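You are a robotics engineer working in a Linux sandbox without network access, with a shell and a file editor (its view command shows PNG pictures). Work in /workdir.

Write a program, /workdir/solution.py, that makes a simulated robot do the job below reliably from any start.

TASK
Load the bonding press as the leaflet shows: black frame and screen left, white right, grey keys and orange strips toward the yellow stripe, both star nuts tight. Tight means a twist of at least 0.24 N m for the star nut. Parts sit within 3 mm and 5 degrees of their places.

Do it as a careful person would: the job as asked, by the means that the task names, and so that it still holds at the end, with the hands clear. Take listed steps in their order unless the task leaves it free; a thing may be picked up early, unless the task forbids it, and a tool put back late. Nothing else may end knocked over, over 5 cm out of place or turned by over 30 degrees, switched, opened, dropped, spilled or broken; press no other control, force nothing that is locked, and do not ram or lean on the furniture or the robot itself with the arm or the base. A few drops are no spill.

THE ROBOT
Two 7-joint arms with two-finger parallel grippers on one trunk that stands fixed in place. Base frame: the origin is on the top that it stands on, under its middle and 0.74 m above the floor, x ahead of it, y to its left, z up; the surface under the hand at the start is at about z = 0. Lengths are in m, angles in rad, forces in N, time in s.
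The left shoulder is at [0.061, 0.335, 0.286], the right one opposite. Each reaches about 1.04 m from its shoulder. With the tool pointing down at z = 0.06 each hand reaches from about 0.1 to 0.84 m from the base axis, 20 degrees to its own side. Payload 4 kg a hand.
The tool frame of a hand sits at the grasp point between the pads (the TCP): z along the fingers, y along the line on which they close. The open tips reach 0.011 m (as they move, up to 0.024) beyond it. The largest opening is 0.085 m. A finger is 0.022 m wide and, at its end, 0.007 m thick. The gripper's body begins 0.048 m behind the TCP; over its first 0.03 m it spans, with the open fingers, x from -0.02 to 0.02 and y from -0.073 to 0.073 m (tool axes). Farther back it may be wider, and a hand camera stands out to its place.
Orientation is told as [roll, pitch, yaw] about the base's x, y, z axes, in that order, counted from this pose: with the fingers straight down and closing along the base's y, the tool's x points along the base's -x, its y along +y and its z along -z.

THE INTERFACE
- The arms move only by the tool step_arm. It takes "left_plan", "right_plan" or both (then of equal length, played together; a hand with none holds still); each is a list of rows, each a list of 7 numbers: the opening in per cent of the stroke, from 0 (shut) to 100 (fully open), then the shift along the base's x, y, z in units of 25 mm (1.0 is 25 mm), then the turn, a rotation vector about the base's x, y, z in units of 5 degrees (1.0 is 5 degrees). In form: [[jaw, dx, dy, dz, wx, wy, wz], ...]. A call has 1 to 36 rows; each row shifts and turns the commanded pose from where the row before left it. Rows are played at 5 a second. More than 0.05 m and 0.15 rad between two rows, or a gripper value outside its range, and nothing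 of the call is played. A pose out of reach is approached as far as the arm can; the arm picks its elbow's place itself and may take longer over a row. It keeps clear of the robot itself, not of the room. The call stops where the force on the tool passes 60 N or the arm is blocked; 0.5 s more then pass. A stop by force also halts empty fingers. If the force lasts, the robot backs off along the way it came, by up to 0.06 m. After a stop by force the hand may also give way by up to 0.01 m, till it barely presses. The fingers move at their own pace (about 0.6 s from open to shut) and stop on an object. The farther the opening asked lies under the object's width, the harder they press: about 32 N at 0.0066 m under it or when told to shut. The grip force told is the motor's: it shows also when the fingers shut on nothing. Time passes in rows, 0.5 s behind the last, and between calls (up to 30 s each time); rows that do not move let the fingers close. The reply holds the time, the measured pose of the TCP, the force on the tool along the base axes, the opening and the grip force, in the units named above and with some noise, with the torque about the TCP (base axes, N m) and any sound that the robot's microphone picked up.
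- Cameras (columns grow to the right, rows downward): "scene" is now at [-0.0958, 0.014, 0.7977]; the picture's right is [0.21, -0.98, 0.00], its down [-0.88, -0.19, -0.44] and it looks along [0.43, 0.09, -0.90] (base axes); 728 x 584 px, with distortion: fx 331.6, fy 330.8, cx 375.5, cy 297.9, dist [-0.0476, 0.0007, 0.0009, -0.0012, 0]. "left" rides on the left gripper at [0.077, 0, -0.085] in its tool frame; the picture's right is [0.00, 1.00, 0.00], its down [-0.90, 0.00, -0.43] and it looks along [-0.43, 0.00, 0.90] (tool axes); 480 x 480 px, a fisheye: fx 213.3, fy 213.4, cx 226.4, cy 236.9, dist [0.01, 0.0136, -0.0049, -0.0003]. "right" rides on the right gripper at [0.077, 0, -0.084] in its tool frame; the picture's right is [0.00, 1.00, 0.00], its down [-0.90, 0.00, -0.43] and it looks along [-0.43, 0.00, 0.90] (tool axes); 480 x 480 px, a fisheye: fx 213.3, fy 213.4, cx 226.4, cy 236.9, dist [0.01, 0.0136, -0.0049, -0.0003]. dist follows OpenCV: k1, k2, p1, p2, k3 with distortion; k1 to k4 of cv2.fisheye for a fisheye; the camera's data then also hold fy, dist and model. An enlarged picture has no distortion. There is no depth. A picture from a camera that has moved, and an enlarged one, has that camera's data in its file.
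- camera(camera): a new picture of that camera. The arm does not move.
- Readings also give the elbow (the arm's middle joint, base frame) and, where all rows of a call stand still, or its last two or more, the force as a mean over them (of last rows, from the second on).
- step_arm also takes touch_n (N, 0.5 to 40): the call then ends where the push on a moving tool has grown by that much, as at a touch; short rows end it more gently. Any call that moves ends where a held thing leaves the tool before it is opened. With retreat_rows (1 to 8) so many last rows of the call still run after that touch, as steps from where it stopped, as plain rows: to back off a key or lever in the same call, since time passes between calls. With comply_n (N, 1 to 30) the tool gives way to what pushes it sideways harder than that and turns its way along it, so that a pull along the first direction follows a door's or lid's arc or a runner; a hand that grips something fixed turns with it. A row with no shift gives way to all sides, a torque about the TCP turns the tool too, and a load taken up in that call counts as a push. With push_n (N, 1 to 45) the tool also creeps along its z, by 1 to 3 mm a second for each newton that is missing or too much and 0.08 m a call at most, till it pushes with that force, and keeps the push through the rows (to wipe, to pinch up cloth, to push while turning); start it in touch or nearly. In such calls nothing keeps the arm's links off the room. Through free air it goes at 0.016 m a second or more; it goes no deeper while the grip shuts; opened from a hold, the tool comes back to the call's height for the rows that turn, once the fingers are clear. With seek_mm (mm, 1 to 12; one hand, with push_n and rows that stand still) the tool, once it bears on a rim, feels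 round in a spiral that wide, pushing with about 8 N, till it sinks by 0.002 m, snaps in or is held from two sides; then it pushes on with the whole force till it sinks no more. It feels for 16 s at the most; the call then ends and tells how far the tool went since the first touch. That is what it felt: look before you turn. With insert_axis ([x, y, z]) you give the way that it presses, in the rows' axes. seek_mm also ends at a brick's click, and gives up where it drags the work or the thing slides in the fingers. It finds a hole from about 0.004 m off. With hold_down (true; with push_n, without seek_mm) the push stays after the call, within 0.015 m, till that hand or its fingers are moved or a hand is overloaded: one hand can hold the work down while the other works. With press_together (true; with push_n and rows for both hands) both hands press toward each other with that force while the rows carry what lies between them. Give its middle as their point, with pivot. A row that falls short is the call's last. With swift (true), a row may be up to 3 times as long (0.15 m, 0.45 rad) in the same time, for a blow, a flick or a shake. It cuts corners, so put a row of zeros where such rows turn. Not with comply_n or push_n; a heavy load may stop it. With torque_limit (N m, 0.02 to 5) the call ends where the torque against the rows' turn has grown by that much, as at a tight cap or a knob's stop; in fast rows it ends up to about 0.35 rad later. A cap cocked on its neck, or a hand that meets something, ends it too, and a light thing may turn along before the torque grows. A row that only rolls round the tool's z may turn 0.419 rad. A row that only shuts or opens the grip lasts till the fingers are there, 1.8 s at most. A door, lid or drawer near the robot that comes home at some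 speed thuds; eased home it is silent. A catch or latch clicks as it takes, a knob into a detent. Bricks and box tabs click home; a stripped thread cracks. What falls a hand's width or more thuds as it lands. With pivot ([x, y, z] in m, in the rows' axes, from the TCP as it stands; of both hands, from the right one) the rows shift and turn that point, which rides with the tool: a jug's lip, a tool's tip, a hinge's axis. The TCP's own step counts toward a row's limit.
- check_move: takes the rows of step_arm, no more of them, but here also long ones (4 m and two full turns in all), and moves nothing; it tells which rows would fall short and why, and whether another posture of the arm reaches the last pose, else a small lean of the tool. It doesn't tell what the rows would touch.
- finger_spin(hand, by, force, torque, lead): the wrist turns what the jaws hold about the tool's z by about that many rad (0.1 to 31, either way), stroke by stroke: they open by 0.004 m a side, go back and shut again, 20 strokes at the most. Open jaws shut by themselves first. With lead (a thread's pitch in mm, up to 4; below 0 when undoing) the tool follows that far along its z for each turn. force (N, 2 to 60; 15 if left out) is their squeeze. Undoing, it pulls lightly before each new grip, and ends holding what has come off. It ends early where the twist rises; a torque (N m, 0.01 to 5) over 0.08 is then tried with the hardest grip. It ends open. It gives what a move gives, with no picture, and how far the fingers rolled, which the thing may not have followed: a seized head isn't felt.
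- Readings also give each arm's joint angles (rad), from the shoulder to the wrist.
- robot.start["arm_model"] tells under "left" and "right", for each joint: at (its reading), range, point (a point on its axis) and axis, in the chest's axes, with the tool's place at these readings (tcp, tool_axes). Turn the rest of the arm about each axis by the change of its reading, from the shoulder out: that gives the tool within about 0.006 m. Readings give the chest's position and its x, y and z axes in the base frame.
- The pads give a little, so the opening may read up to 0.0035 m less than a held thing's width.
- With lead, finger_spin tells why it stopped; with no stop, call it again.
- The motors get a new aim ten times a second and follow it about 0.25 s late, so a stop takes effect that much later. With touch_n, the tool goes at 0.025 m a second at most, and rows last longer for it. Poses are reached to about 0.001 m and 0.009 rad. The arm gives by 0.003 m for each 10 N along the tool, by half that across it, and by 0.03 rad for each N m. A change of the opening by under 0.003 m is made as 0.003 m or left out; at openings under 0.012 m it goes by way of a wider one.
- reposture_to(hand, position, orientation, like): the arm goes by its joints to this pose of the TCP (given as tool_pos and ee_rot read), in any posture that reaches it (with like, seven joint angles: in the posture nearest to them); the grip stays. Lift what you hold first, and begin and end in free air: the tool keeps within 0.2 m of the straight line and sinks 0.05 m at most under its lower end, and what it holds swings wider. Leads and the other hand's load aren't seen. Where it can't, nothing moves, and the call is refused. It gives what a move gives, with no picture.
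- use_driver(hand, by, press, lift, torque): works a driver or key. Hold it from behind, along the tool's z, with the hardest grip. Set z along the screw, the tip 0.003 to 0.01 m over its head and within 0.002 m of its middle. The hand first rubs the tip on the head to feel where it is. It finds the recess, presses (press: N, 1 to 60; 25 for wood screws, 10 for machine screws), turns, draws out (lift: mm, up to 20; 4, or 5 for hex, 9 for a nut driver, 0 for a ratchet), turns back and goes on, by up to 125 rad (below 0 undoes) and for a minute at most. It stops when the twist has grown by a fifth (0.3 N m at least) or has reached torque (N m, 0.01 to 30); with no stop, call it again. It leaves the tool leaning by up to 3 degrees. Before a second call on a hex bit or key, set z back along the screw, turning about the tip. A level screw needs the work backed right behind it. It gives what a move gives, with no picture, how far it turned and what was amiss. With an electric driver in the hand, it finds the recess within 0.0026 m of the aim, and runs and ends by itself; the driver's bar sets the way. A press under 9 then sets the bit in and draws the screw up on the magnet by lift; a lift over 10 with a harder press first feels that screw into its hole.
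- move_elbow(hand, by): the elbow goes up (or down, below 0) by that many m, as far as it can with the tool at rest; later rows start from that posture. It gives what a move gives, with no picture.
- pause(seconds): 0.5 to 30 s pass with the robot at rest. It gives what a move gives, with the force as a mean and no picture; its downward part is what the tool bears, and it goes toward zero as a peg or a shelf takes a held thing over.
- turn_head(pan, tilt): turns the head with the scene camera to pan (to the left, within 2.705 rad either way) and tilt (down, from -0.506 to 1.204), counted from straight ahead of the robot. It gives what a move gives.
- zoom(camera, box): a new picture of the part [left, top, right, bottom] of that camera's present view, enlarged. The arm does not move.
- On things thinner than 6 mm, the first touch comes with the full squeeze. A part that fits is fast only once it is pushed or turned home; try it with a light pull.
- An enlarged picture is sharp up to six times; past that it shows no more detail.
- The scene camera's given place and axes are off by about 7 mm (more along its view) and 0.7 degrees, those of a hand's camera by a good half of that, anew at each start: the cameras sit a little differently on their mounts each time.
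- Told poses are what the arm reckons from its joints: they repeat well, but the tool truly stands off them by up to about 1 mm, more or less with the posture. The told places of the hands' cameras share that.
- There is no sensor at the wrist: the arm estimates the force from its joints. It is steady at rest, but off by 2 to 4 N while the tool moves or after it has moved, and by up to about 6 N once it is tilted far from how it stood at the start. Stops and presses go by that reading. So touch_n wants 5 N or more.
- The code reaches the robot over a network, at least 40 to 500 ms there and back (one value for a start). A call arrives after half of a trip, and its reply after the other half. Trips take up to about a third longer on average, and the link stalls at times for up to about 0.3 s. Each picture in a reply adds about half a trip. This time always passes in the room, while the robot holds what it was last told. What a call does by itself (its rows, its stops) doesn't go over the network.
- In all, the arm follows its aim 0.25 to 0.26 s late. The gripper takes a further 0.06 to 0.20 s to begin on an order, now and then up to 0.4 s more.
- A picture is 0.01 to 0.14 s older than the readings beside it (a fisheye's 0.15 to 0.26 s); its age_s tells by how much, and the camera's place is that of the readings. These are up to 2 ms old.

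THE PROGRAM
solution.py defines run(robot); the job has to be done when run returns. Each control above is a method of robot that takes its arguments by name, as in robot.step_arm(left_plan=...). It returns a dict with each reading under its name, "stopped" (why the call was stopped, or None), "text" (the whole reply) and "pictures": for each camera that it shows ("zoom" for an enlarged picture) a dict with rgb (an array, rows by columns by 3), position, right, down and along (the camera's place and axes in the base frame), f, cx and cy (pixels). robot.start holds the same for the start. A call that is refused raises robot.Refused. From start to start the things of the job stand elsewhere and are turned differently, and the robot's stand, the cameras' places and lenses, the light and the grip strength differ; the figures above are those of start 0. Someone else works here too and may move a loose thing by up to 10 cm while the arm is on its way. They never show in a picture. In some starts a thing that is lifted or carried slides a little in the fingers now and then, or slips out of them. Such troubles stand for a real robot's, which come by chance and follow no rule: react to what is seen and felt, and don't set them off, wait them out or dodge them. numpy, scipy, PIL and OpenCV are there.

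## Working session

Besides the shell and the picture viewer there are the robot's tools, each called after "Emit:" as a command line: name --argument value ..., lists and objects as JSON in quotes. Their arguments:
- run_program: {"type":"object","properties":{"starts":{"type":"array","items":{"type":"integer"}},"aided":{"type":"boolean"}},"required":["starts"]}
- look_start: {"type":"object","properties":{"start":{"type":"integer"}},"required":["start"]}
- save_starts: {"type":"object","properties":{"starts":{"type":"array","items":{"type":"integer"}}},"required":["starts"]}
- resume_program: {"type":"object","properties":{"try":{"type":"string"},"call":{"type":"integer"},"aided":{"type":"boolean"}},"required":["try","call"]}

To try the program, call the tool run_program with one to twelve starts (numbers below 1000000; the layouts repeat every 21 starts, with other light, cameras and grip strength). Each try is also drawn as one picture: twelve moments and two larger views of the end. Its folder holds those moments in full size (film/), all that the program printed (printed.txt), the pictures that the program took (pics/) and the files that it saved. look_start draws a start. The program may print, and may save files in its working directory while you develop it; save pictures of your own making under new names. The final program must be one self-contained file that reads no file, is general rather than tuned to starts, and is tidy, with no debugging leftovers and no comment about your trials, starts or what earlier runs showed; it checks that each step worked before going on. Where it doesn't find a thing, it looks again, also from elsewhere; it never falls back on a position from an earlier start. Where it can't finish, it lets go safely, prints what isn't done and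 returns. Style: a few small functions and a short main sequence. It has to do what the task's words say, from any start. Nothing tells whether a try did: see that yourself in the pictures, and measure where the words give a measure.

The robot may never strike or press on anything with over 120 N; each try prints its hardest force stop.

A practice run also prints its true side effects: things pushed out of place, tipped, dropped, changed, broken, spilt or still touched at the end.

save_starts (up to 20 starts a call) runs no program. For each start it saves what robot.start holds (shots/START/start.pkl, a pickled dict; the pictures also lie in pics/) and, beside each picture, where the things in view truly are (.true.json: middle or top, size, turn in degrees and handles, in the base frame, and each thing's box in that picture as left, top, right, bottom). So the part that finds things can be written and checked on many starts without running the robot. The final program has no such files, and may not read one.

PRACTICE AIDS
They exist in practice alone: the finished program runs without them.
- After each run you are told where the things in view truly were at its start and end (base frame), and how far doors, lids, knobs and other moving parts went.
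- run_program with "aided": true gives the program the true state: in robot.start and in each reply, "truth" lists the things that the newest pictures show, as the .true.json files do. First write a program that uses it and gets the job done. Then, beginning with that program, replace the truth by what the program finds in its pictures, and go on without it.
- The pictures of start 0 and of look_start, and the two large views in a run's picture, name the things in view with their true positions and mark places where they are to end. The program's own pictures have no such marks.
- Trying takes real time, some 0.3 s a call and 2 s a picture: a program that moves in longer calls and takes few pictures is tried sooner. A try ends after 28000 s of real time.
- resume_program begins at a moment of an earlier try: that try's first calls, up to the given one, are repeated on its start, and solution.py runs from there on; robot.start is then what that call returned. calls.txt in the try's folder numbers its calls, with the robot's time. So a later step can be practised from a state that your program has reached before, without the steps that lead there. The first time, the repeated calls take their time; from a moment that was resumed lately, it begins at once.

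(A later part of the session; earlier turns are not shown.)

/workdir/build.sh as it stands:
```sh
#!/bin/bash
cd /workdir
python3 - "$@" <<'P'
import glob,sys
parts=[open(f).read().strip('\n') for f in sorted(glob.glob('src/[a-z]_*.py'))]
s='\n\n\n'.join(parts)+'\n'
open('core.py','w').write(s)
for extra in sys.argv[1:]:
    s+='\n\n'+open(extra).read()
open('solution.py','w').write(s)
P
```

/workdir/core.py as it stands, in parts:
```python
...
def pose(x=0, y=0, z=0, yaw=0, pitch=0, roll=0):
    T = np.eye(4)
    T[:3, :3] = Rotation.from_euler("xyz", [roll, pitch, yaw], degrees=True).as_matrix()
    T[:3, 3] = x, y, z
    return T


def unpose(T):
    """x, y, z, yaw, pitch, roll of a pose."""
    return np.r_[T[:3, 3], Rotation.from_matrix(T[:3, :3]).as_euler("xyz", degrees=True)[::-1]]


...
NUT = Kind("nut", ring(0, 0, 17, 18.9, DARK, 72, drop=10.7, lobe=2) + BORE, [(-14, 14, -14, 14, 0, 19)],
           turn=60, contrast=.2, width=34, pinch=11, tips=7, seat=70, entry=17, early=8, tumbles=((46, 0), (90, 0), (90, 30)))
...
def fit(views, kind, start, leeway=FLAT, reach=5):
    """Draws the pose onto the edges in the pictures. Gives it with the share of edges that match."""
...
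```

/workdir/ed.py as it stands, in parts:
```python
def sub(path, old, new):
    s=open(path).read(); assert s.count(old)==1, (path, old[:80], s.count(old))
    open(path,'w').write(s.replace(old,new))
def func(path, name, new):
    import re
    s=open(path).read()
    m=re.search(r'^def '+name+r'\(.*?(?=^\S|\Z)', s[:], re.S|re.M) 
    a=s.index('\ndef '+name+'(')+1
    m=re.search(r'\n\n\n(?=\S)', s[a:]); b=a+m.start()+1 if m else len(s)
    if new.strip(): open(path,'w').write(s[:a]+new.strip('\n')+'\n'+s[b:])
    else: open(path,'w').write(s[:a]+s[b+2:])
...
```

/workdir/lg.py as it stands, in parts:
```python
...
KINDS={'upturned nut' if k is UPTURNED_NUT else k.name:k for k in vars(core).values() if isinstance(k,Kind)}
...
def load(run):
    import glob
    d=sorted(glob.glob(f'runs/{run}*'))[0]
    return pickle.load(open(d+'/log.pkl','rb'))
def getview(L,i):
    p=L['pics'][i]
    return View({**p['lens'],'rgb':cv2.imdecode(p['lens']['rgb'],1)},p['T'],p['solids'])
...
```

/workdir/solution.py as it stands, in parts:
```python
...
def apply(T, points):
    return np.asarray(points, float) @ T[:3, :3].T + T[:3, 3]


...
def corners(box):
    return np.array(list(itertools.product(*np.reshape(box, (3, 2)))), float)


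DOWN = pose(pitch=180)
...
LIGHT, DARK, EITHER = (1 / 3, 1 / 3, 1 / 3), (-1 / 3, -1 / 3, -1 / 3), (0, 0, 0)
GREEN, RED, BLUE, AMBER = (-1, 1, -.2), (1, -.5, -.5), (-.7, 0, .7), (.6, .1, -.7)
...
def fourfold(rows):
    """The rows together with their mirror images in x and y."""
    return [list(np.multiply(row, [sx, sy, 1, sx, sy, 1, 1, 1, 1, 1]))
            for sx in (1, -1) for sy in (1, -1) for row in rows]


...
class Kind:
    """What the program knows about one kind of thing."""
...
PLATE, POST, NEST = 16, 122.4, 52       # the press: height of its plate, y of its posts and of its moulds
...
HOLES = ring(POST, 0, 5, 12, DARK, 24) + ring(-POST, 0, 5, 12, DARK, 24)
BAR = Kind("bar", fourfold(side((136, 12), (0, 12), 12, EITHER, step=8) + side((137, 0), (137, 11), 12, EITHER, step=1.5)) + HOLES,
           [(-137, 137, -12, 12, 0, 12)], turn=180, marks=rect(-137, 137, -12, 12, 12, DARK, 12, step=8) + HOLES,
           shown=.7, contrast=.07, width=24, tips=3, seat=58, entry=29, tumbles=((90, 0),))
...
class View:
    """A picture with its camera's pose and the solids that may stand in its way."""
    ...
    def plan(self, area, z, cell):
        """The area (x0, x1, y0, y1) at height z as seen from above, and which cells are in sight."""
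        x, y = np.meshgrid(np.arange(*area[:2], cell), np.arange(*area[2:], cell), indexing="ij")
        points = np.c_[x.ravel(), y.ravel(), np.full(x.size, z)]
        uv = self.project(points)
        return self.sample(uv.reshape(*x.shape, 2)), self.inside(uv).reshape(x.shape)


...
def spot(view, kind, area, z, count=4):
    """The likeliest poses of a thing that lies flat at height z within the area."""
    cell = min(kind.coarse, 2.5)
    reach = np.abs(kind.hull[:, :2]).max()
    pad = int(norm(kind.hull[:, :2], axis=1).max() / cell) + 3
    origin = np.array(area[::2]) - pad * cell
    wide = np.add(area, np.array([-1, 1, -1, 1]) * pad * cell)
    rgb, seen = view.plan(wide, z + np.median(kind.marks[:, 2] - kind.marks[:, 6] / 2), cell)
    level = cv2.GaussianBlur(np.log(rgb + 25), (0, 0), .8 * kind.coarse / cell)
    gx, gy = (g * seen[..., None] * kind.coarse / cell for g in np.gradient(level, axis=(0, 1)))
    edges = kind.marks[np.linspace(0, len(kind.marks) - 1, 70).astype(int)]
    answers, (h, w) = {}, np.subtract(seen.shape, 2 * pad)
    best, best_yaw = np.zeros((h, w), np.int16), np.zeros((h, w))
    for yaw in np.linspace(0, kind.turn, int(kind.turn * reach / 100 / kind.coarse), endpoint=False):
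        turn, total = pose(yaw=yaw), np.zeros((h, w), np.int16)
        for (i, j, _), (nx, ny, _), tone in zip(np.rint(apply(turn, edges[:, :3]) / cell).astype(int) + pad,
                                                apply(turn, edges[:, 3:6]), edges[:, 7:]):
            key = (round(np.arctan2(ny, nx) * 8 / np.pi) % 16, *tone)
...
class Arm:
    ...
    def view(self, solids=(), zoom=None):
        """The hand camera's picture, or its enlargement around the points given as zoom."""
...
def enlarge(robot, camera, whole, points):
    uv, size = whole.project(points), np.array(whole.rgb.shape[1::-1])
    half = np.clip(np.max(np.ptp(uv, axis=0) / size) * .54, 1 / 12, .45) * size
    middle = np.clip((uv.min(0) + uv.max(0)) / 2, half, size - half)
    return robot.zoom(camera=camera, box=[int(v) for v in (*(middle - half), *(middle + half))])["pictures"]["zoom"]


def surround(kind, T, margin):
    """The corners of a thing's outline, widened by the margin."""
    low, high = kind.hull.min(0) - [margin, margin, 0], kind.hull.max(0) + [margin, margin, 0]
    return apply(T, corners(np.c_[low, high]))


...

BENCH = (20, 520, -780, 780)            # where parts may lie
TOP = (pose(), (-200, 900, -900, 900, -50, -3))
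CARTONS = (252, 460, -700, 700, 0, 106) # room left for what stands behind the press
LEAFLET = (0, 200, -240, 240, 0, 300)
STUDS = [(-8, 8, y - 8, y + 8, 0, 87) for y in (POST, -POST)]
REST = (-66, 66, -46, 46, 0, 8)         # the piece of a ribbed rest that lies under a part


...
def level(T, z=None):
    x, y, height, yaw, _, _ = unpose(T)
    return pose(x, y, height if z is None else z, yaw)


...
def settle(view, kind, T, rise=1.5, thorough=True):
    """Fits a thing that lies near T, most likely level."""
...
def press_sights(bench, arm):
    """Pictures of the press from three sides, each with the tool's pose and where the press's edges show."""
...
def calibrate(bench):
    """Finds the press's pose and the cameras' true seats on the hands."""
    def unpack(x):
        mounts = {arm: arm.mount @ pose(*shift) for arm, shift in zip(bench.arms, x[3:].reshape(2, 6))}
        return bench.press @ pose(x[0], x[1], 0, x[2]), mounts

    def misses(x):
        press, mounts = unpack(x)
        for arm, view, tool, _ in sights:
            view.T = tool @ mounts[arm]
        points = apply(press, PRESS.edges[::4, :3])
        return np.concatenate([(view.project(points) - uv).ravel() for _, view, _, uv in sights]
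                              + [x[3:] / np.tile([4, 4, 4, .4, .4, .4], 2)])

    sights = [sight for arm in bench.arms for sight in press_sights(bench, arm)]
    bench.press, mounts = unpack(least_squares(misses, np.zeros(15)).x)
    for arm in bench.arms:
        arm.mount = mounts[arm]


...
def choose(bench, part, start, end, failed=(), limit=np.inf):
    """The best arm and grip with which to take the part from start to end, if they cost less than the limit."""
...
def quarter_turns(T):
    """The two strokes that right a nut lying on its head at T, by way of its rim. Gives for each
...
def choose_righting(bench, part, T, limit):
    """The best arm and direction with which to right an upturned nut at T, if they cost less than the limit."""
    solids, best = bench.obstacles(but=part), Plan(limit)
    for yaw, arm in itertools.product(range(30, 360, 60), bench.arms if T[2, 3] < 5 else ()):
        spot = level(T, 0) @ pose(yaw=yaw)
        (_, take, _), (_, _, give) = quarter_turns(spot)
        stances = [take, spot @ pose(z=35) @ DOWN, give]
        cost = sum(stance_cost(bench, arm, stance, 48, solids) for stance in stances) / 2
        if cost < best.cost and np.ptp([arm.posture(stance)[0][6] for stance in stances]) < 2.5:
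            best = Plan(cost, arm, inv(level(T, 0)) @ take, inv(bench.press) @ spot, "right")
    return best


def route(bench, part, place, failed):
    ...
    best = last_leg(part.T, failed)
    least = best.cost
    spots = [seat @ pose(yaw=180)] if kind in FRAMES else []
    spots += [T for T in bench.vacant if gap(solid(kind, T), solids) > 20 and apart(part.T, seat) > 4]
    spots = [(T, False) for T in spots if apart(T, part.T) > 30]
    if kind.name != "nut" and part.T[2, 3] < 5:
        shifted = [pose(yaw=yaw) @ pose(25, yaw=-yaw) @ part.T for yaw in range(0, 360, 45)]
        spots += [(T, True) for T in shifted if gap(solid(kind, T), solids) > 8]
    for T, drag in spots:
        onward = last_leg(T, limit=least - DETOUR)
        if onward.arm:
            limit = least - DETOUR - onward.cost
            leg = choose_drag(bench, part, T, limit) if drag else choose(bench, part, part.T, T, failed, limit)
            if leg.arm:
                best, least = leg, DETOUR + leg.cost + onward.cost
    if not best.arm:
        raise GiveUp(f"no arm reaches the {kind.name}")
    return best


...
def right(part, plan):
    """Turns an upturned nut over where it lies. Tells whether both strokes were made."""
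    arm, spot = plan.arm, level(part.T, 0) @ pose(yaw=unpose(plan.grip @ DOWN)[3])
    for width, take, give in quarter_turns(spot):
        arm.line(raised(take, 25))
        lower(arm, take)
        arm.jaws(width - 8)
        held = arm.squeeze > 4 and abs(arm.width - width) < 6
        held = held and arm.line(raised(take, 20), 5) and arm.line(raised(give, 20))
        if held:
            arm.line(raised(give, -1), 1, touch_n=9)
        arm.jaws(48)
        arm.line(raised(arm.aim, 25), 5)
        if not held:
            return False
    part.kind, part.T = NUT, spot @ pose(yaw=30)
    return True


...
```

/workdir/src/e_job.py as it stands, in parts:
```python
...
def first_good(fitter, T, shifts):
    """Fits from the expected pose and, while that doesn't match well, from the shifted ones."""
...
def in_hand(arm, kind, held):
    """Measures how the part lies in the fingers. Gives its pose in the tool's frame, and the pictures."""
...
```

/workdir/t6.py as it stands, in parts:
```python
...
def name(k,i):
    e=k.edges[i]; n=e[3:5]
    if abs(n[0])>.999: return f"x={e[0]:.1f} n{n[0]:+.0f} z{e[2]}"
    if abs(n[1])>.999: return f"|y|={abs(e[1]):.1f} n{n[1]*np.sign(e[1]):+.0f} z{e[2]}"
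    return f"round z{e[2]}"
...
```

```bash
cd /workdir && grep -v '^$' runs/036_start28/printed.txt | awk '/== pad 1/,/== pad -1/' | grep -v "touch\|sight" | cut -c1-200 | head -80; cat lg.py | head -40
```

```text
== pad 1 at call [492.0, 318]
 [318] route <pad [ 201.94 -373.48   13.5     5.65    0.1    -0.02]> -> <right cost 26 grip [  4.31  -0.    22.   180.   -30.     0.  ] to [ 0. 52. 33. -0.]>
 [325] look_at <pad [ 203.65 -373.76   14.33    5.56    0.     -0.01]> -> view q=1.00/1 #84 truth [ 203 -374   17] -85.0 t0
 [328] look_at <pad [ 203.32 -374.14   14.62    5.56    0.02    0.02]> -> view q=1.00/1 #85 truth [ 203 -374   17] -85.0 t0
 [328] approach -> there
      jaws 53: width 56.8 squeeze 12.8 z 36.9 F [-0.3, -0.1, -3.0] tq before 0.04
 [331] grasp -> True
 [338] in_hand -> [[   7.12    0.21   21.64   -0.03   30.18 -179.8 ], [view, view]] q=0.39/30 #86
 [343] in_hand -> [[   7.12    0.21   21.64   -0.03   30.18 -179.8 ], [view, view]] q=0.40/30 #88
 [347] bear_down -> False short 9.7
 [352] in_hand -> [[   7.12    0.21   21.64   -0.03   30.18 -179.8 ], [view, view]] q=0.41/30 #90
 [357] in_hand -> [[   7.12    0.21   21.64   -0.03   30.18 -179.8 ], [view, view]] q=0.40/30 #92
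 [361] bear_down -> False short 9.9
 [366] in_hand -> [[   7.12    0.21   21.64   -0.03   30.18 -179.8 ], [view, view]] q=0.40/30 #94
 [371] in_hand -> [[   7.12    0.21   21.64   -0.03   30.18 -179.8 ], [view, view]] q=0.38/30 #96
 [375] bear_down -> False short 9.8
 [380] in_hand -> [[   7.12    0.21   21.64   -0.03   30.18 -179.8 ], [view, view]] q=0.41/30 #98
 [385] in_hand -> [[   7.12    0.21   21.64   -0.03   30.18 -179.8 ], [view, view]] q=0.39/30 #100
 [389] bear_down -> False short 9.9
 [394] in_hand -> [[   7.12    0.21   21.64   -0.03   30.18 -179.8 ], [view, view]] q=0.40/30 #102
 [399] in_hand -> [[   7.12    0.21   21.64   -0.03   30.18 -179.8 ], [view, view]] q=0.41/30 #104
 [403] bear_down -> False short 10.2
 [408] in_hand -> [[   7.12    0.21   21.64   -0.03   30.18 -179.8 ], [view, view]] q=0.42/30 #106
 [413] in_hand -> [[   7.12    0.21   21.64   -0.03   30.18 -179.8 ], [view, view]] q=0.41/30 #108
 [417] bear_down -> False short 9.7
 [418] set_in -> False
 [425] in_hand -> [[   7.12    0.21   21.64   -0.03   30.18 -179.8 ], [view, view]] q=0.39/30 #110
 [430] in_hand -> [[   7.12    0.21   21.64   -0.03   30.18 -179.8 ], [view, view]] q=0.41/30 #112
 [432] bear_down -> True short -1.6
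 [432] set_in -> True
      jaws 65: width 64.9 squeeze 0.0 z 35.1 F [1.0, 0.1, -2.0] tq before 0.12
 [437] look_at <pad [ 205.77 -373.14   14.34   10.71    0.01    0.01]> -> view q=1.00/1 #114 truth [ 206 -373   17] -79.0 t0
 [439] inspect -> astray truth [ 206 -373   17] -79.0 t0 lies [ -51.74 -275.67  -18.83   10.75    0.01    0.01]
 [439] route <pad [ 205.77 -373.14   14.34   10.71    0.01    0.01]> -> <right cost 25 grip [  3.65  -0.    21.94 180.   -25.     0.  ] to [ 0. 52. 33. -0.]>
 [444] look_at <pad [ 205.46 -373.03   14.36   10.81    0.02    0.01]> -> view q=1.00/1 #116 truth [ 206 -373   17] -79.0 t0
 [447] look_at <pad [ 205.36 -373.23   14.37   10.76    0.02   -0.  ]> -> view q=0.98/1 #117 truth [ 206 -373   17] -79.0 t0
 [447] approach -> there
      jaws 53: width 56.8 squeeze 12.5 z 37.2 F [-0.7, -0.3, -0.9] tq before 0.03
 [450] grasp -> True
   STOP [701.9, 452] step_arm stopped in row 5 (right hand): the held thing left the tool; the commanded pose is now the measured one
 [452] set_in -> False
      jaws 65: width 65.1 squeeze 0.0 z 68.1 F [-1.4, 0.4, -3.9] tq before -0.06
 [461] detect right pad -> [<pad [ 273.02 -351.51   12.57    7.35    3.73    0.34]>] q=1.00/42 #119
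 [461] search pad -> <pad [ 273.02 -351.51   12.57    7.35    3.73    0.34]>
 [461] route <pad [ 273.02 -351.51   12.57    7.35    3.73    0.34]> -> <right cost 10 grip [  1.5   -0.    20.74 180.   -10.     0.  ] to [ 0. 52. 33. -0.]>
 [465] look_at <pad [ 272.9  -351.41   12.56    7.24    3.98   -0.09]> -> view q=1.00/2 #120 truth [ 273 -351   15] -83.0 t4
 [468] look_at <pad [ 272.79 -351.79   12.4     7.34    3.94    0.33]> -> view q=0.99/2 #121 truth [ 273 -351   15] -83.0 t4
 [468] approach -> there
      jaws 53: width 57.2 squeeze 13.0 z 33.9 F [0.0, 1.8, -2.3] tq before 0.27
 [471] grasp -> True
 [478] in_hand -> [[  1.76   0.74  21.15  -0.33   9.59 179.42], [view, view]] q=0.89/1 #122
 [483] in_hand -> [[  1.63   0.85  21.07  -0.34   9.72 179.33], [view, view]] q=0.94/1 #124
 [485] bear_down -> True short -0.2
 [485] set_in -> True
      jaws 65: width 65.1 squeeze 0.0 z 54.2 F [-0.6, 0.2, -0.9] tq before 0.1
 [490] look_at <pad [258.44 -97.46  33.36   0.44   0.08  -0.  ]> -> view q=0.97/1 #126 truth [259 -97  35] -90.0 t0
 [492] inspect -> seated truth [259 -97  35] -90.0 t0 lies [ 0.55  0.76 -0.22  0.12  0.06  0.  ]
== pad -1 at call [752.9, 492]
import pickle, sys, cv2, numpy as np
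from core import *
import core
np.set_printoptions(precision=2, suppress=True, linewidth=200)
KINDS={'upturned nut' if k is UPTURNED_NUT else k.name:k for k in vars(core).values() if isinstance(k,Kind)}
KINDS.update({n+' faint':k.looks[1] for n,k in list(KINDS.items()) if len(k.looks)>1})
def load(run):
    import glob
    d=sorted(glob.glob(f'runs/{run}*'))[0]
    return pickle.load(open(d+'/log.pkl','rb'))
def getview(L,i):
    p=L['pics'][i]
    return View({**p['lens'],'rgb':cv2.imdecode(p['lens']['rgb'],1)},p['T'],p['solids'])
def overlay(v,items,s=2,gain=1.0):
    im=cv2.resize(np.clip(v.lens['rgb']*gain,0,255).astype(np.uint8),None,fx=s,fy=s,interpolation=cv2.INTER_CUBIC)
    for kind,T in items:
        e=find_edges(v,kind,T,.6)
        if e is None: continue
        pts,ac,off,sc,st=e
        uv=v.project(apply(T,pts))
        for (u,w),o,c,t in zip(uv,off,sc,st):
            ok=abs(o)<max(.8,.3*c) and t>kind.contrast*.7
            cv2.circle(im,(int(round((u+.5)*s-.5)),int(round((w+.5)*s-.5))),1,(0,255,0) if ok else (255,0,255),-1)
    return im
def best(L,i):
    out={}
    for f in L['fits']:
        if i in f['v'] and (f['kind'] not in out or f['q']>out[f['kind']]['q']): out[f['kind']]=f
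    return out
def tile(ims,cols,name):
    h=max(i.shape[0] for i in ims); w=max(i.shape[1] for i in ims)
    rows=(len(ims)+cols-1)//cols
    M=np.zeros((rows*h,cols*w,3),np.uint8)
    for k,im in enumerate(ims): M[k//cols*h:k//cols*h+im.shape[0],k%cols*w:k%cols*w+im.shape[1]]=im
    cv2.imwrite('view/'+name+'.png',M[...,::-1])
if __name__=='__main__':
    run,name,cols,s,ov=sys.argv[1:6]; L=load(run); ims=[]
    for i in map(int,sys.argv[6:]):
        v=getview(L,i); b=best(L,i)
        im=overlay(v,[(KINDS[k],f['T']) for k,f in b.items()] if int(ov) else [],float(s))
```

```bash
cd /workdir && python3 lg.py 036_start28 pad 3 1 1 86 87 88 110 111 122
```

```text
(no output)
```

View /workdir/view/pad.png

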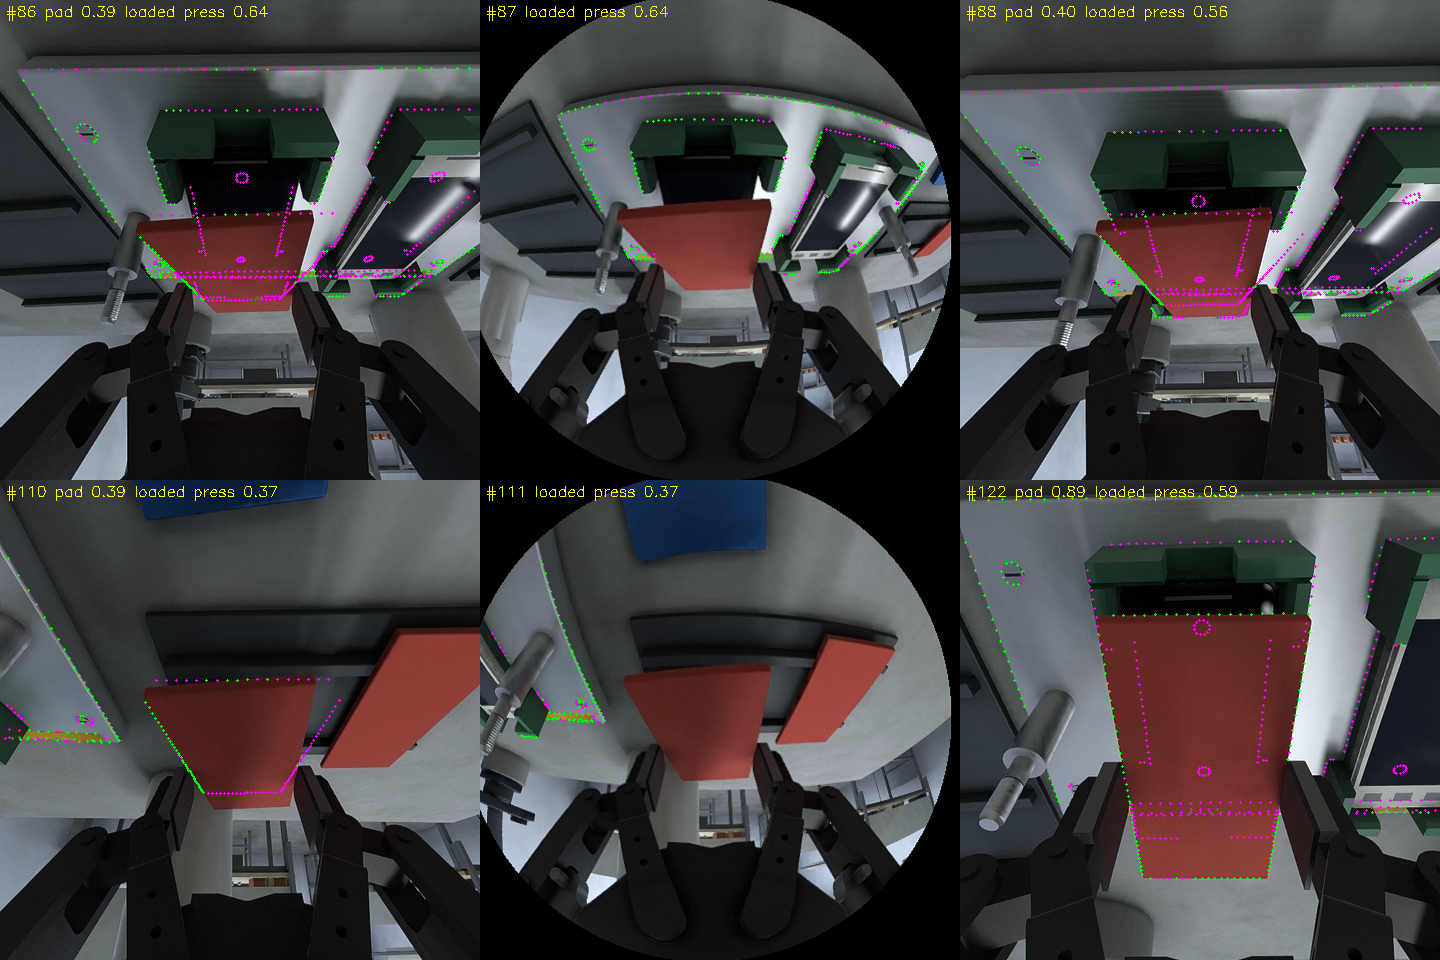

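```bash
cd /workdir && cat > t24.py <<'E'
from lg import *
import glob
n=0
for d in sorted(glob.glob('runs/036*')+glob.glob('runs/022*')+glob.glob('runs/027*')):
    L=pickle.load(open(d+'/log.pkl','rb'))
    seen={}
    for f in L['fits']:
        if 'in_hand' in f['who']: seen.setdefault(f['v'][0],[]).append(f)
    for i,fs in seen.items():
        q=max(f['q'] for f in fs); n+=1
        if q<.72:
            f=fs[0]; kind=KINDS[f['kind']]; views=[getview(L,j) for j in f['v']]
            lee=(8,.7,1.5,4 if kind is NUT else .7,4,.7)
            out=[]
            for lee2,sh in (((8,2,1.5,4,4,.7),[(0,0,0,0)]),((8,2,1.5,4,4,.7),[(0,0,0,5),(0,0,0,-5)]),(lee,[(0,0,0,5),(0,0,0,-5)])):
                T,m=max((fit(views,kind,f['start']@pose(*s),lee2) for s in sh),key=lambda r:r[1])
                out.append("%.2f %s"%(m,unpose(inv(f['start'])@T).round(1)))
            b=max(fs,key=lambda f:f['q'])
            print(d[5:],i,f['kind'],"%.2f"%q,unpose(inv(f['start'])@b['T']).round(1),'|',' | '.join(out))
print(n)
E
python3 t24.py 2>&1 | tr -s ' ' | cut -c1-230 | head -70
```

```text
022_start1 40 mould 0.65 [ 0.7 -0.2 -0.3 -0.2 0.5 0.2] | 0.58 [ 0.7 -0.5 -0.3 -0.4 0.4 0. ] | 0.66 [ 0.6 -0.4 -0.4 -0.2 0.6 0.1] | 0.28 [-1.8 0.1 0.8 4.8 1.5 0. ]
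022_start1 42 mould 0.67 [-0.3 -0.4 0.4 0.1 0.1 0. ] | 0.71 [-0.9 -0. 0.3 0.6 0.3 -0.2] | 0.68 [-0.9 0.1 0.3 0.7 0.2 -0.1] | 0.33 [ 1.7 0.5 -1.4 4.6 -0.8 0.2]
022_start1 117 black screen 0.59 [-1.8 0. -0.5 0.6 0.1 0.4] | 0.84 [-1.3 -1.1 -0.3 2.6 0. -0.2] | 0.85 [-1.4 -1.1 -0.3 2.6 0. -0.2] | 0.70 [-0.8 0.1 0.1 4.1 -0.1 -0.7]
022_start1 119 black screen 0.61 [ 0.5 0.1 0.6 0.1 -0.1 0.1] | 0.57 [ 0. 0.2 0.2 0.3 -0. 0.2] | 0.67 [-0.9 0.5 -0.3 3.8 0.2 -0.4] | 0.69 [-0.8 0.5 -0.3 4. 0.2 -0.5]
022_start7 173 nut 0.70 [ 0.1 -0. 0.3 -0.1 0.2 -0.2] | 0.70 [ 0.2 -0.1 0.3 -0.4 -0.3 -0.3] | 0.70 [ 0.3 -0. 0.2 -0.6 -0.5 -0.3] | 0.71 [ 0.3 -0. 0.2 -0.6 -0.5 -0.3]
022_start9 33 mould 0.67 [-0.6 -0.5 0. -0.3 -0.8 -0.1] | 0.69 [-0.6 -0.5 0. -0.2 -0.8 -0.1] | 0.72 [-0.6 -0.6 0. -0. -0.8 -0.3] | 0.32 [-0.7 0.4 -1. -4.5 0.1 0.3]
027_start0 171 bar 0.69 [-1.5 -0.1 -4. 0.1 -2.6 0.1] | 0.62 [-1.5 -0.2 -0.8 0.1 -0.7 -0. ] | 0.22 [-1.2 1.3 0. -4.2 -0.2 -0. ] | 0.21 [-0.8 1. -0.1 -4.1 -0. -0.2]
027_start11 322 nut 0.71 [ 0.2 -0.2 -0. -0.3 -0. -0.3] | 0.71 [ 0. -0.2 0.1 -0.2 0.1 -0.3] | 0.71 [ 0. -0.2 0.1 -0.4 0.1 -0.4] | 0.71 [ 0. -0.2 0.1 -0.1 0.1 -0.3]
027_start12 42 mould 0.55 [ 1.1 0.1 -0.8 -0.4 0.3 0.2] | 0.52 [ 1.4 0.2 -0.9 0. 0.4 -0.1] | 0.51 [ 1.5 0.3 -0.9 0.1 0.2 0. ] | 0.26 [ 1.8 -0.7 -2. -4.7 -0.9 -0.2]
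027_start12 44 mould 0.62 [-0. -0.1 -0.1 0. 0.1 -0. ] | 0.53 [ 0.1 -0.3 -0. -0.1 0.1 -0. ] | 0.54 [-0. -0.1 -0. 0.1 0.1 0. ] | 0.27 [ 2.5 0.7 -1.8 4.5 -1.4 0.1]
027_start2 103 black screen 0.69 [ 0. -0.2 0.3 -0.1 0. -0.1] | 0.68 [-0. -0.2 0.3 -0.1 0.2 0.1] | 0.71 [ 0. -0.2 0.2 -0.1 0. -0. ] | 0.47 [ 0.4 0.6 1.3 2. -0.7 -0.6]
027_start3 156 bar 0.71 [-0.5 0.9 -3.7 0.3 -2.9 -0.1] | 0.69 [-0.8 1.6 -0.5 -0. -1.3 -0. ] | 0.23 [ 1.5 3.1 -0.2 -4.4 0.7 -0.1] | 0.25 [ 1.1 1.1 -0.4 -3.5 0.3 -0.3]
027_start5 43 mould 0.71 [-0.6 -0.4 -1.2 0.1 -0.4 0.2] | 0.68 [-0.3 -0.6 -0.9 0.1 -0.4 0.2] | 0.66 [-0.4 -0.5 -0.9 0. -0.4 0.2] | 0.30 [ 1. 0.3 -0.3 4.8 -0.6 -0.1]
036_start21 129 nut 0.72 [ 0.1 -0. 0.1 0.1 -0.2 0. ] | 0.72 [ 0. -0. 0.1 0.1 0. 0. ] | 0.72 [ 0. -0. 0.2 0.2 -0. -0. ] | 0.72 [ 0. -0. 0.2 0.1 -0. 0. ]
036_start21 137 nut 0.70 [ 0. -0. -0.1 -0.1 0.2 -0.1] | 0.70 [ 0.1 -0. -0.2 -0. 0.1 -0.1] | 0.70 [ 0.1 -0. -0.2 -0.1 0. -0.1] | 0.70 [ 0.1 -0. -0.2 -0.1 0. -0.1]
036_start22 40 mould 0.59 [ 0.6 0.3 -0.2 -0.1 0.7 -0.1] | 0.65 [ 1. 0.6 -0. -0.1 0.1 -0.1] | 0.59 [ 1.1 0.5 -0.1 -0. -0.1 0. ] | 0.30 [ 1.4 -0.5 -1.1 -4.6 -1.3 -0.1]
036_start22 42 mould 0.67 [ 0.7 -0.2 -0. 0.1 -0.1 0. ] | 0.54 [ 0.8 -0.2 -0.1 0.2 0.1 0. ] | 0.62 [ 0.7 -0.1 -0.1 0.3 0.1 0. ] | 0.30 [ 4.1 0.7 -2. 4.6 -0.6 0.1]
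036_start22 140 bar 0.68 [-1.2 -0.7 -3.8 -0.1 -2. 0.2] | 0.65 [-0.9 -1. -0.7 0. 0.1 0. ] | 0.30 [ 1.2 1.2 -0.3 -4.5 1.4 -0. ] | 0.31 [ 1.1 0.5 -0.1 -4.3 1.4 -0.1]
036_start22 142 bar 0.66 [-0. -0.2 -0.3 0.1 -0.3 0.1] | 0.65 [-0.1 -0.3 -0.2 0.1 -0.2 0. ] | 0.31 [ 2.4 1.6 0. -4.3 1.1 -0. ] | 0.28 [ 2.3 0.9 -0.2 -4. 1. -0.2]
036_start28 86 pad 0.39 [ 13.3 0.1 1.1 0.2 -14.3 0.2] | 0.89 [ 2.8 -1. -0.6 7. -7.7 -0.7] | 0.89 [ 2.8 -1. -0.7 7. -7.7 -0.6] | 0.44 [ 2.8 0.1 -0.5 5.2 -7.7 -0.1]
036_start28 88 pad 0.40 [ 12.6 -0. 1.7 0.2 -13. -0. ] | 0.94 [ 2.6 -0.7 -0.2 6.7 -6.1 -0.6] | 0.95 [ 2.5 -0.7 -0.2 6.7 -6. -0.6] | 0.83 [ 2.4 -0.4 -0.4 6.2 -6.2 -0.4]
036_start28 90 pad 0.41 [11.9 0.3 0.1 0.2 -8.4 0.1] | 0.95 [ 3.1 -0.6 -0.2 6.3 0.1 0. ] | 0.95 [ 3. -0.6 -0.2 6.3 0.1 0.1] | 0.96 [ 3. -0.5 -0.3 6.1 0. 0.1]
036_start28 92 pad 0.40 [11. 0.1 0.4 -0.1 -8.8 0.1] | 0.95 [ 2.9 -0.6 -0.1 6.3 0.1 0.1] | 0.94 [ 2.9 -0.6 -0.1 6.3 0.1 0.1] | 0.95 [ 2.9 -0.5 -0.1 6.2 0.1 0.1]
036_start28 94 pad 0.40 [11.3 0.1 0. 0.2 -8.3 0. ] | 0.95 [ 2.9 -0.7 -0.2 6.2 0.1 -0.1] | 0.95 [ 2.9 -0.7 -0.2 6.2 0.1 -0.1] | 0.96 [ 2.9 -0.6 -0.2 6. 0.1 -0.1]
036_start28 96 pad 0.38 [11.3 0.7 -0.7 -0.2 -8.9 0.3] | 0.95 [ 2.9 -0.6 -0.2 6.2 0.1 -0. ] | 0.95 [ 2.8 -0.6 -0.2 6.1 0.1 -0. ] | 0.96 [ 2.8 -0.5 -0.2 6. 0.1 -0. ]
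036_start28 98 pad 0.41 [12. -0.1 0.8 -0.1 -8.5 0. ] | 0.96 [ 3.1 -0.5 -0. 6. 0.2 0.2] | 0.96 [ 3.1 -0.6 -0. 6. 0.2 0.2] | 0.96 [ 3.1 -0.5 -0. 5.9 0.2 0.1]
036_start28 100 pad 0.39 [11.9 0. 0.9 0.3 -7.9 0. ] | 0.94 [ 3. -0.6 0.4 5.9 0.2 0.1] | 0.95 [ 3. -0.6 0.4 6. 0.2 0.1] | 0.95 [ 3. -0.6 0.4 5.9 0.2 0.1]
036_start28 102 pad 0.40 [11. -0.1 0.5 -0.1 -8.4 0. ] | 0.95 [ 2.7 -0.8 0.1 6. 0.3 0.1] | 0.93 [ 2.7 -0.8 0. 6. 0.4 0.1] | 0.94 [ 2.7 -0.7 -0. 5.8 0.3 0.1]
036_start28 104 pad 0.41 [10.9 0.1 0.5 -0.1 -8.3 0.1] | 0.96 [ 2.9 -0.6 0.2 5.9 0.2 0.1] | 0.95 [ 2.8 -0.5 0.2 5.9 0.2 0.1] | 0.96 [ 2.8 -0.5 0.2 5.8 0.2 0.1]
036_start28 106 pad 0.42 [10.7 0. 0.7 -0.1 -8.3 0.1] | 0.95 [ 3. -0.5 0.3 5.6 0.2 0.1] | 0.95 [ 3. -0.6 0.3 5.7 0.2 0.1] | 0.95 [ 3. -0.5 0.3 5.6 0.2 0.1]
036_start28 108 pad 0.41 [11.2 0.1 1. 0.2 -7.6 0. ] | 0.94 [ 3.1 -0.5 0.6 5.6 0.2 0.1] | 0.94 [ 3.1 -0.5 0.6 5.7 0.1 0.1] | 0.95 [ 3.1 -0.4 0.6 5.6 0.2 0. ]
036_start28 110 pad 0.39 [11.3 0.1 1.1 -0.1 -8. 0.1] | 1.00 [ 3. -0.8 1.3 5.4 0.1 0. ] | 1.00 [ 2.9 -0.8 1.3 5.5 0.1 0. ] | 1.00 [ 2.9 -0.7 1.2 5.4 0.1 0. ]
036_start28 112 pad 0.41 [10.7 0.3 0.6 0.3 -7.4 0.1] | 1.00 [ 3.2 -0.5 0.7 5.4 0.1 0.1] | 1.00 [ 3.3 -0.5 0.7 5.4 0.1 0.1] | 1.00 [ 3.2 -0.5 0.6 5.4 0.1 0. ]
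036_start31 136 nut 0.70 [0.1 0.1 0.2 0. 0.2 0.1] | 0.71 [ 0.2 0.1 0.2 0. -0.1 0.1] | 0.71 [ 0.2 0.1 0.3 0.1 -0. 0. ] | 0.71 [ 0.2 0.1 0.3 0.1 -0.1 0. ]
036_start36 126 bar 0.71 [-0.5 0. -3.3 -0. -2.5 0.1] | 0.64 [ 2.6 0.3 0.2 -0.2 1.6 -0. ] | 0.28 [-1.8 2.4 0.1 -4.6 -1.7 -0.1] | 0.27 [-2.4 0.9 -0.1 -3.9 -2.3 -0.2]
036_start37 36 mould 0.65 [-0.2 -0. 0.4 0. -0.2 -0. ] | 0.52 [ 0.2 -0.2 0.3 0.2 -0.3 -0.1] | 0.59 [-0.6 0.2 0.4 1.5 -0.1 0.5] | 0.36 [ 0.5 -0.1 0.2 -4.8 -0.3 -0.5]
036_start37 38 mould 0.51 [-0.1 0. 0.1 0. -0. 0. ] | 0.53 [-0.1 -0.2 0.1 -0.3 -0.1 -0.1] | 0.49 [ 0.2 -0.1 -0.1 -0.7 -0.1 -0.3] | 0.34 [ 0. 0.1 0.3 4.8 -0. 0.6]
036_start37 62 black screen 0.72 [-0.1 0.1 -0.2 0. 0.1 -0.1] | 0.68 [-0.1 0.1 -0.2 0. 0.1 -0.1] | 0.70 [ 0. 0.1 -0.1 -0. 0.1 -0.1] | 0.44 [-0.2 1.1 -0.3 -3. 0.3 0.9]
036_start37 134 nut 0.71 [ 0.3 0.2 0.4 0.1 -0.1 0.3] | 0.70 [0.2 0.2 0.5 0.2 0.1 0.3] | 0.70 [0.2 0.2 0.5 0.2 0.1 0.4] | 0.70 [0.2 0.2 0.5 0.3 0.1 0.4]
036_start39 34 mould 0.70 [-0.3 -0.1 -0. 0.1 -0.1 0.1] | 0.65 [-0.8 -0.2 -0.4 0.1 -0.6 0.1] | 0.68 [-0.8 -0.2 0.2 0.1 -0. 0. ] | 0.32 [-2.5 0.8 -1.5 -4.6 1.3 0.2]
036_start39 126 nut 0.65 [ 0.2 -0.3 0.4 0.3 -0.5 -0.2] | 0.64 [ 0.2 -0.3 0.4 0.3 -0.3 -0.3] | 0.64 [ 0.2 -0.3 0.4 0.5 -0.4 -0.3] | 0.64 [ 0.2 -0.3 0.4 0.4 -0.4 -0.3]
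036_start40 149 nut 0.69 [ 0.1 -0. 0.3 -1. 0.9 -0.6] | 0.64 [ 0.4 0.3 0.4 -0.2 0.5 -0.5] | 0.68 [ 0.3 0.2 0.3 -1.1 0.7 -0.5] | 0.67 [-0. 0.2 0.3 1.8 0.3 -0.7]
036_start40 151 nut 0.70 [-0.1 -0.4 0.1 0.6 0. -0.1] | 0.68 [ 0. -0.2 0.2 0.8 -0.1 -0.1] | 0.69 [-0. -0.1 0.2 2. -0.3 -0.2] | 0.68 [ 0. 0. 0.3 2.1 -0.4 -0.2]
774
```

```bash
cd /workdir && cat ed.py && python3 - <<'E'
from ed import *
func(E,'in_hand','''def in_hand(arm, kind, held):
    """Measures how the part lies in the fingers. Gives its pose in the tool's frame, and the pictures."""
    def fitter(T):
        straight = fit(used, kind, T, (8, .7, 1.5, 4 if kind is NUT else .7, 4, .7))
        skewed = fit(used, kind, T, (8, 2, 1.5, 4, 4, .7)) if straight[1] < .8 else straight
        return skewed if skewed[1] > straight[1] + .1 else straight

    T = arm.T @ held
    outline = surround(kind, T, 20)
    if kind is BAR:
        outline = apply(T @ pose(np.sign(held[0, 0]) * 110), corners((-40, 40, -30, 30, 0, 12)))
    views = [arm.view(zoom=outline), arm.view()]
    used = views if kind is BAR else views[:1]
    shifts = [(x, 0, z, 0, pitch) for x, z, pitch in itertools.product((0, 6, -6), (0, -4), (0, 6, -6, 14, -14))]
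    T, match = first_good(fitter, T, shifts[1:])
    return inv(arm.T) @ T if match > .45 else held, views
''')
E
./build.sh; awk 'length>120{print FILENAME": "FNR": "length}' solution.py; python3 -m pyflakes solution.py 2>&1 | head; grep -n "def in_hand" -A22 src/e_job.py
```

```text
def sub(path, old, new):
    s=open(path).read(); assert s.count(old)==1, (path, old[:80], s.count(old))
    open(path,'w').write(s.replace(old,new))
def func(path, name, new):
    import re
    s=open(path).read()
    m=re.search(r'^def '+name+r'\(.*?(?=^\S|\Z)', s[:], re.S|re.M) 
    a=s.index('\ndef '+name+'(')+1
    m=re.search(r'\n\n\n(?=\S)', s[a:]); b=a+m.start()+1 if m else len(s)
    if new.strip(): open(path,'w').write(s[:a]+new.strip('\n')+'\n'+s[b:])
    else: open(path,'w').write(s[:a]+s[b+2:])
A,B,C,D,E=('src/'+n for n in ('a_geom.py','b_parts.py','c_vision.py','d_arm.py','e_job.py'))
solution.py: 155: 127
solution.py: 175: 131
solution.py: 180: 126
solution.py: 312: 122
solution.py: 514: 126
solution.py: 656: 121
solution.py: 684: 123
solution.py: 924: 122
python3.13: No module named pyflakes
496:def in_hand(arm, kind, held):
497-    """Measures how the part lies in the fingers. Gives its pose in the tool's frame, and the pictures."""
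498-    def fitter(T):
499-        straight = fit(used, kind, T, (8, .7, 1.5, 4 if kind is NUT else .7, 4, .7))
500-        skewed = fit(used, kind, T, (8, 2, 1.5, 4, 4, .7)) if straight[1] < .8 else straight
501-        return skewed if skewed[1] > straight[1] + .1 else straight
502-
503-    T = arm.T @ held
504-    outline = surround(kind, T, 20)
505-    if kind is BAR:
506-        outline = apply(T @ pose(np.sign(held[0, 0]) * 110), corners((-40, 40, -30, 30, 0, 12)))
507-    views = [arm.view(zoom=outline), arm.view()]
508-    used = views if kind is BAR else views[:1]
509-    shifts = [(x, 0, z, 0, pitch) for x, z, pitch in itertools.product((0, 6, -6), (0, -4), (0, 6, -6, 14, -14))]
510-    T, match = first_good(fitter, T, shifts[1:])
511-    return inv(arm.T) @ T if match > .45 else held, views
512-
513-
514-def sight(bench, arm, views):
515-    """The press as this arm sees it from where it is now."""
516-    for view in views:
517-        view.solids = bench.solids() + hand_solid(arm.T, arm.width)
518-    model = PRESS_WITH_MOULDS if len(bench.seated(MOULD)) == 2 else PRESS
```

```bash
cd /workdir && for n in 155 175 180 312 514 656 684 924; do sed -n "${n}p" solution.py; done; python3 - <<'E'
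import ast,collections
src=open('/workdir/solution.py').read(); t=ast.parse(src)
names=collections.Counter(n.id for n in ast.walk(t) if isinstance(n,ast.Name) and isinstance(n.ctx,ast.Load))
attrs=collections.Counter(n.attr for n in ast.walk(t) if isinstance(n,ast.Attribute) and isinstance(n.ctx,ast.Load))
top=set()
for n in t.body:
    if isinstance(n,(ast.FunctionDef,ast.ClassDef)): top.add(n.name)
    elif isinstance(n,ast.Assign):
        for x in ast.walk(n):
            if isinstance(x,ast.Name) and isinstance(x.ctx,ast.Store) and x.id.isupper(): top.add(x.id)
print("unused top:",[x for x in top if not names[x]])
for c in t.body:
    if isinstance(c,ast.ClassDef):
        for m in c.body:
            if isinstance(m,ast.FunctionDef) and not attrs[m.name] and not m.name.startswith('__'): print('unused method',m.name)
            if isinstance(m,ast.AnnAssign) and not attrs[m.target.id]: print('unused field',m.target.id)
print('stored attrs unused',{n.attr for n in ast.walk(t) if isinstance(n,ast.Attribute) and isinstance(n.ctx,ast.Store) and not attrs[n.attr]})
for f in ast.walk(t):
    if isinstance(f,ast.FunctionDef):
        st={n.id for n in ast.walk(f) if isinstance(n,ast.Name) and isinstance(n.ctx,ast.Store)}|{a.arg for a in f.args.args}
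        ld={n.id for n in ast.walk(f) if isinstance(n,ast.Name) and isinstance(n.ctx,ast.Load)}
        u=st-ld-{'_','self'}; sh=st&top
        if u or sh: print(f.name,'unused',u,'shadows',sh)
print(sorted(((f.end_lineno-f.lineno+1,f.name) for f in ast.walk(t) if isinstance(f,ast.FunctionDef)),reverse=True)[:12])
E
```

```text
                      + side((69, 36.1), (41, 36.1), 27.6, GREEN, 27.6, 3) + side((70.1, 13), (70.1, 35), 27.6, GREEN, 27.6, 3)
BAR = Kind("bar", fourfold(side((136, 12), (0, 12), 12, EITHER, step=8) + side((137, 0), (137, 11), 12, EITHER, step=1.5)) + HOLES,
           turn=60, contrast=.2, width=34, pinch=11, tips=7, seat=70, entry=17, early=8, tumbles=((46, 0), (90, 0), (90, 30)))
            step = np.linalg.solve((J.T * weight) @ J + np.diag(leeway ** -2.), (J.T * weight) @ offset - x / leeway ** 2)
            picture = enlarge(self.robot, self.name, View(self.robot.start["pictures"][self.name], self.T @ self.mount), zoom)
        fits = [settle(view, look, start @ pose(yaw=yaw), rise, False) for start in starts for yaw in (0, kind.turn / 2)]
        guesses = [fit([wide], look, T, (30, 30, rise, 15, .3, .3)) for z in heights for T in spot(wide, look, area, z, 5)]
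    view = arm.view([(bench.press, box) for box in STUDS]) if kind is BAR else arm.view(walls, surround(kind, part.T, 20))
unused top: ['run']
stored attrs unused set()
spot unused set() shadows {'level'}
calibrate unused set() shadows {'sight'}
choose_righting unused set() shadows {'spot'}
route unused set() shadows {'drag'}
right unused set() shadows {'spot'}
seat_of unused set() shadows {'side'}
install unused set() shadows {'side'}
run unused set() shadows {'side'}
[(33, 'detect'), (32, 'spot'), (30, 'route'), (30, 'find_edges'), (25, 'fit'), (24, 'ferry'), (22, 'way'), (22, 'install'), (21, 'move'), (20, 'set_in'), (20, 'resists'), (20, 'approach')]
```

```bash
cd /workdir && python3 - <<'X'
from ed import *
import re
# edge helper gets a name of its own
s=open(B).read(); s=re.sub(r'\bside\(', 'edge(', s); open(B,'w').write(s)
sub(B,'''                      + edge((69, 36.1), (41, 36.1), 27.6, GREEN, 27.6, 3) + edge((70.1, 13), (70.1, 35), 27.6, GREEN, 27.6, 3)
''','''                      + edge((69, 36.1), (41, 36.1), 27.6, GREEN, 27.6, 3)
                      + edge((70.1, 13), (70.1, 35), 27.6, GREEN, 27.6, 3)
''')
sub(B,'''BAR = Kind("bar", fourfold(edge((136, 12), (0, 12), 12, EITHER, step=8) + edge((137, 0), (137, 11), 12, EITHER, step=1.5)) + HOLES,
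''','''BAR = Kind("bar", fourfold(edge((136, 12), (0, 12), 12, EITHER, step=8)
                           + edge((137, 0), (137, 11), 12, EITHER, step=1.5)) + HOLES,
''')
sub(B,'''seat=70, entry=17, early=8, tumbles=''','''seat=70, entry=17, early=8,
           tumbles=''')
sub(C,'''            step = np.linalg.solve((J.T * weight) @ J + np.diag(leeway ** -2.), (J.T * weight) @ offset - x / leeway ** 2)
''','''            pull = J.T * weight
            step = np.linalg.solve(pull @ J + np.diag(leeway ** -2.), pull @ offset - x / leeway ** 2)
''')
sub(C,"    level = cv2.GaussianBlur(","    shade = cv2.GaussianBlur(")
sub(C,"np.gradient(level,","np.gradient(shade,")
sub(D,'''            picture = enlarge(self.robot, self.name, View(self.robot.start["pictures"][self.name], self.T @ self.mount), zoom)
''','''            whole = View(self.robot.start["pictures"][self.name], self.T @ self.mount)
            picture = enlarge(self.robot, self.name, whole, zoom)
''')
sub(E,'''        fits = [settle(view, look, start @ pose(yaw=yaw), rise, False) for start in starts for yaw in (0, kind.turn / 2)]
''','''        fits = [settle(view, look, start @ pose(yaw=yaw), rise, False)
                for start in starts for yaw in (0, kind.turn / 2)]
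''')
sub(E,'''(30, 30, rise, 15, .3, .3)) for z in heights''','''(30, 30, rise, 15, .3, .3))
                   for z in heights''')
sub(E,'''    view = arm.view([(bench.press, box) for box in STUDS]) if kind is BAR else arm.view(walls, surround(kind, part.T, 20))
''','''    studs = [(bench.press, box) for box in STUDS]
    view = arm.view(studs) if kind is BAR else arm.view(walls, surround(kind, part.T, 20))
''')
sub(E,"sights = [sight for arm in bench.arms for sight in press_sights(bench, arm)]","sights = [seen for arm in bench.arms for seen in press_sights(bench, arm)]")
sub(E,'''        spot = level(T, 0) @ pose(yaw=yaw)
        (_, take, _), (_, _, give) = quarter_turns(spot)
        stances = [take, spot @ pose(z=35) @ DOWN, give]''','''        site = level(T, 0) @ pose(yaw=yaw)
        (_, take, _), (_, _, give) = quarter_turns(site)
        stances = [take, site @ pose(z=35) @ DOWN, give]''')
sub(E,'inv(bench.press) @ spot, "right")','inv(bench.press) @ site, "right")')
sub(E,"arm, spot = plan.arm, level(part.T, 0)","arm, site = plan.arm, level(part.T, 0)")
sub(E,"in quarter_turns(spot):","in quarter_turns(site):")
sub(E,"NUT, spot @ pose(yaw=30)","NUT, site @ pose(yaw=30)")
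sub(E,"for T, drag in spots:","for T, dragged in spots:")
sub(E,"T, limit) if drag else choose(","T, limit) if dragged else choose(")
sub(E,'''BENCH = (20, 520, -780, 780)            # where parts may lie
TOP = (pose(), (-200, 900, -900, 900, -50, -3))
CARTONS = (252, 460, -700, 700, 0, 106) # room left for what stands behind the press
LEAFLET = (0, 200, -240, 240, 0, 300)
STUDS = [(-8, 8, y - 8, y + 8, 0, 87) for y in (POST, -POST)]
REST = (-66, 66, -46, 46, 0, 8)         # the piece of a ribbed rest that lies under a part
''','''BENCH = (20, 520, -780, 780)                # where parts may lie
TOP = (pose(), (-200, 900, -900, 900, -50, -3))
CARTONS = (252, 460, -700, 700, 0, 106)     # room left for what stands behind the press
LEAFLET = (0, 200, -240, 240, 0, 300)
STUDS = [(-8, 8, y - 8, y + 8, 0, 87) for y in (POST, -POST)]
REST = (-66, 66, -46, 46, 0, 8)             # the piece of a ribbed rest that lies under a part
''')
X
./build.sh; awk 'length>120{print FILENAME": "FNR": "length}' solution.py; python3 -c "import solution; print('ok')"; grep -n "edge(" src/*.py | wc -l; grep -n "\bedge\b" src/*.py | grep -v "edge(" ; cat q.sh q2.sh; ./build.sh dev.py
```

```text
ok
9
src/b_parts.py:9:    """Samples of an edge that has the part on its left: rows of point, outward normal, height
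src/b_parts.py:10:    of the face below the edge, and the tone by which the inside differs from the outside."""
src/c_vision.py:69:    """Looks within reach of each edge sample in sight for the edge in the picture. Gives the
src/e_job.py:462:    """Pushes over a part that stands on its edge: a nut onto its head, the bar away from the posts.
#!/bin/bash
# only the steps where something unusual happened
python3 sum.py $1 | python3 -c "
import sys,re
for l in sys.stdin:
    l=l.rstrip()
    if l.startswith('###'): print(l[:230]); continue
    if 'calibrated' in l: continue
    n=l.count('|'); m=re.search(r'@(\d+)',l)
    late='mould 1' in l and int(m[1])>115
    if late or re.search(r'SLIP|GONE|NOGR|NODR|MOVED|!|res-|CRASH|REFUS|STOP|ih0\.[0-4]|la0\.[0-4]',l) or n!=1 and not ('nut' in l and n==2) or ('astray' in l and 'nut' not in l) or not re.search(r't0 \([^)]*\)$',l): print(re.sub(r' +',' ',l)[:${2:-330}])
"
#!/bin/bash
# steps that needed more than one plain recovery
python3 sum.py $1 | python3 -c "
import sys,re
tot=0
for l in sys.stdin:
    l=l.rstrip()
    if l.startswith('###'): print(l[:140],l[-45:]); continue
    if 'calibrated' in l: continue
    n=l.count('|'); d=l.count('DROP@')+l.count('SLIP@'); tot+=d
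    slow=any(int(b)-int(a)>25 for a,b in re.findall(r'(?:DROP|SLIP)@(\d+) \S+ found@(\d+)',l))
    if slow or re.search(r'GONE|NOGR|NODR|NORI|MISS|!|res-|CRASH|REFUS|STOP|ih0\.[0-4]|la0\.[0-4]|/UP',l) or n>d+1+('nut' in l) or not re.search(r't0 \([^)]*\)$',l): print(re.sub(r' OK \[[^)]*\)',' OK',re.sub(r' +',' ',l))[:${2:-330}])
print('drops',tot)
"
```

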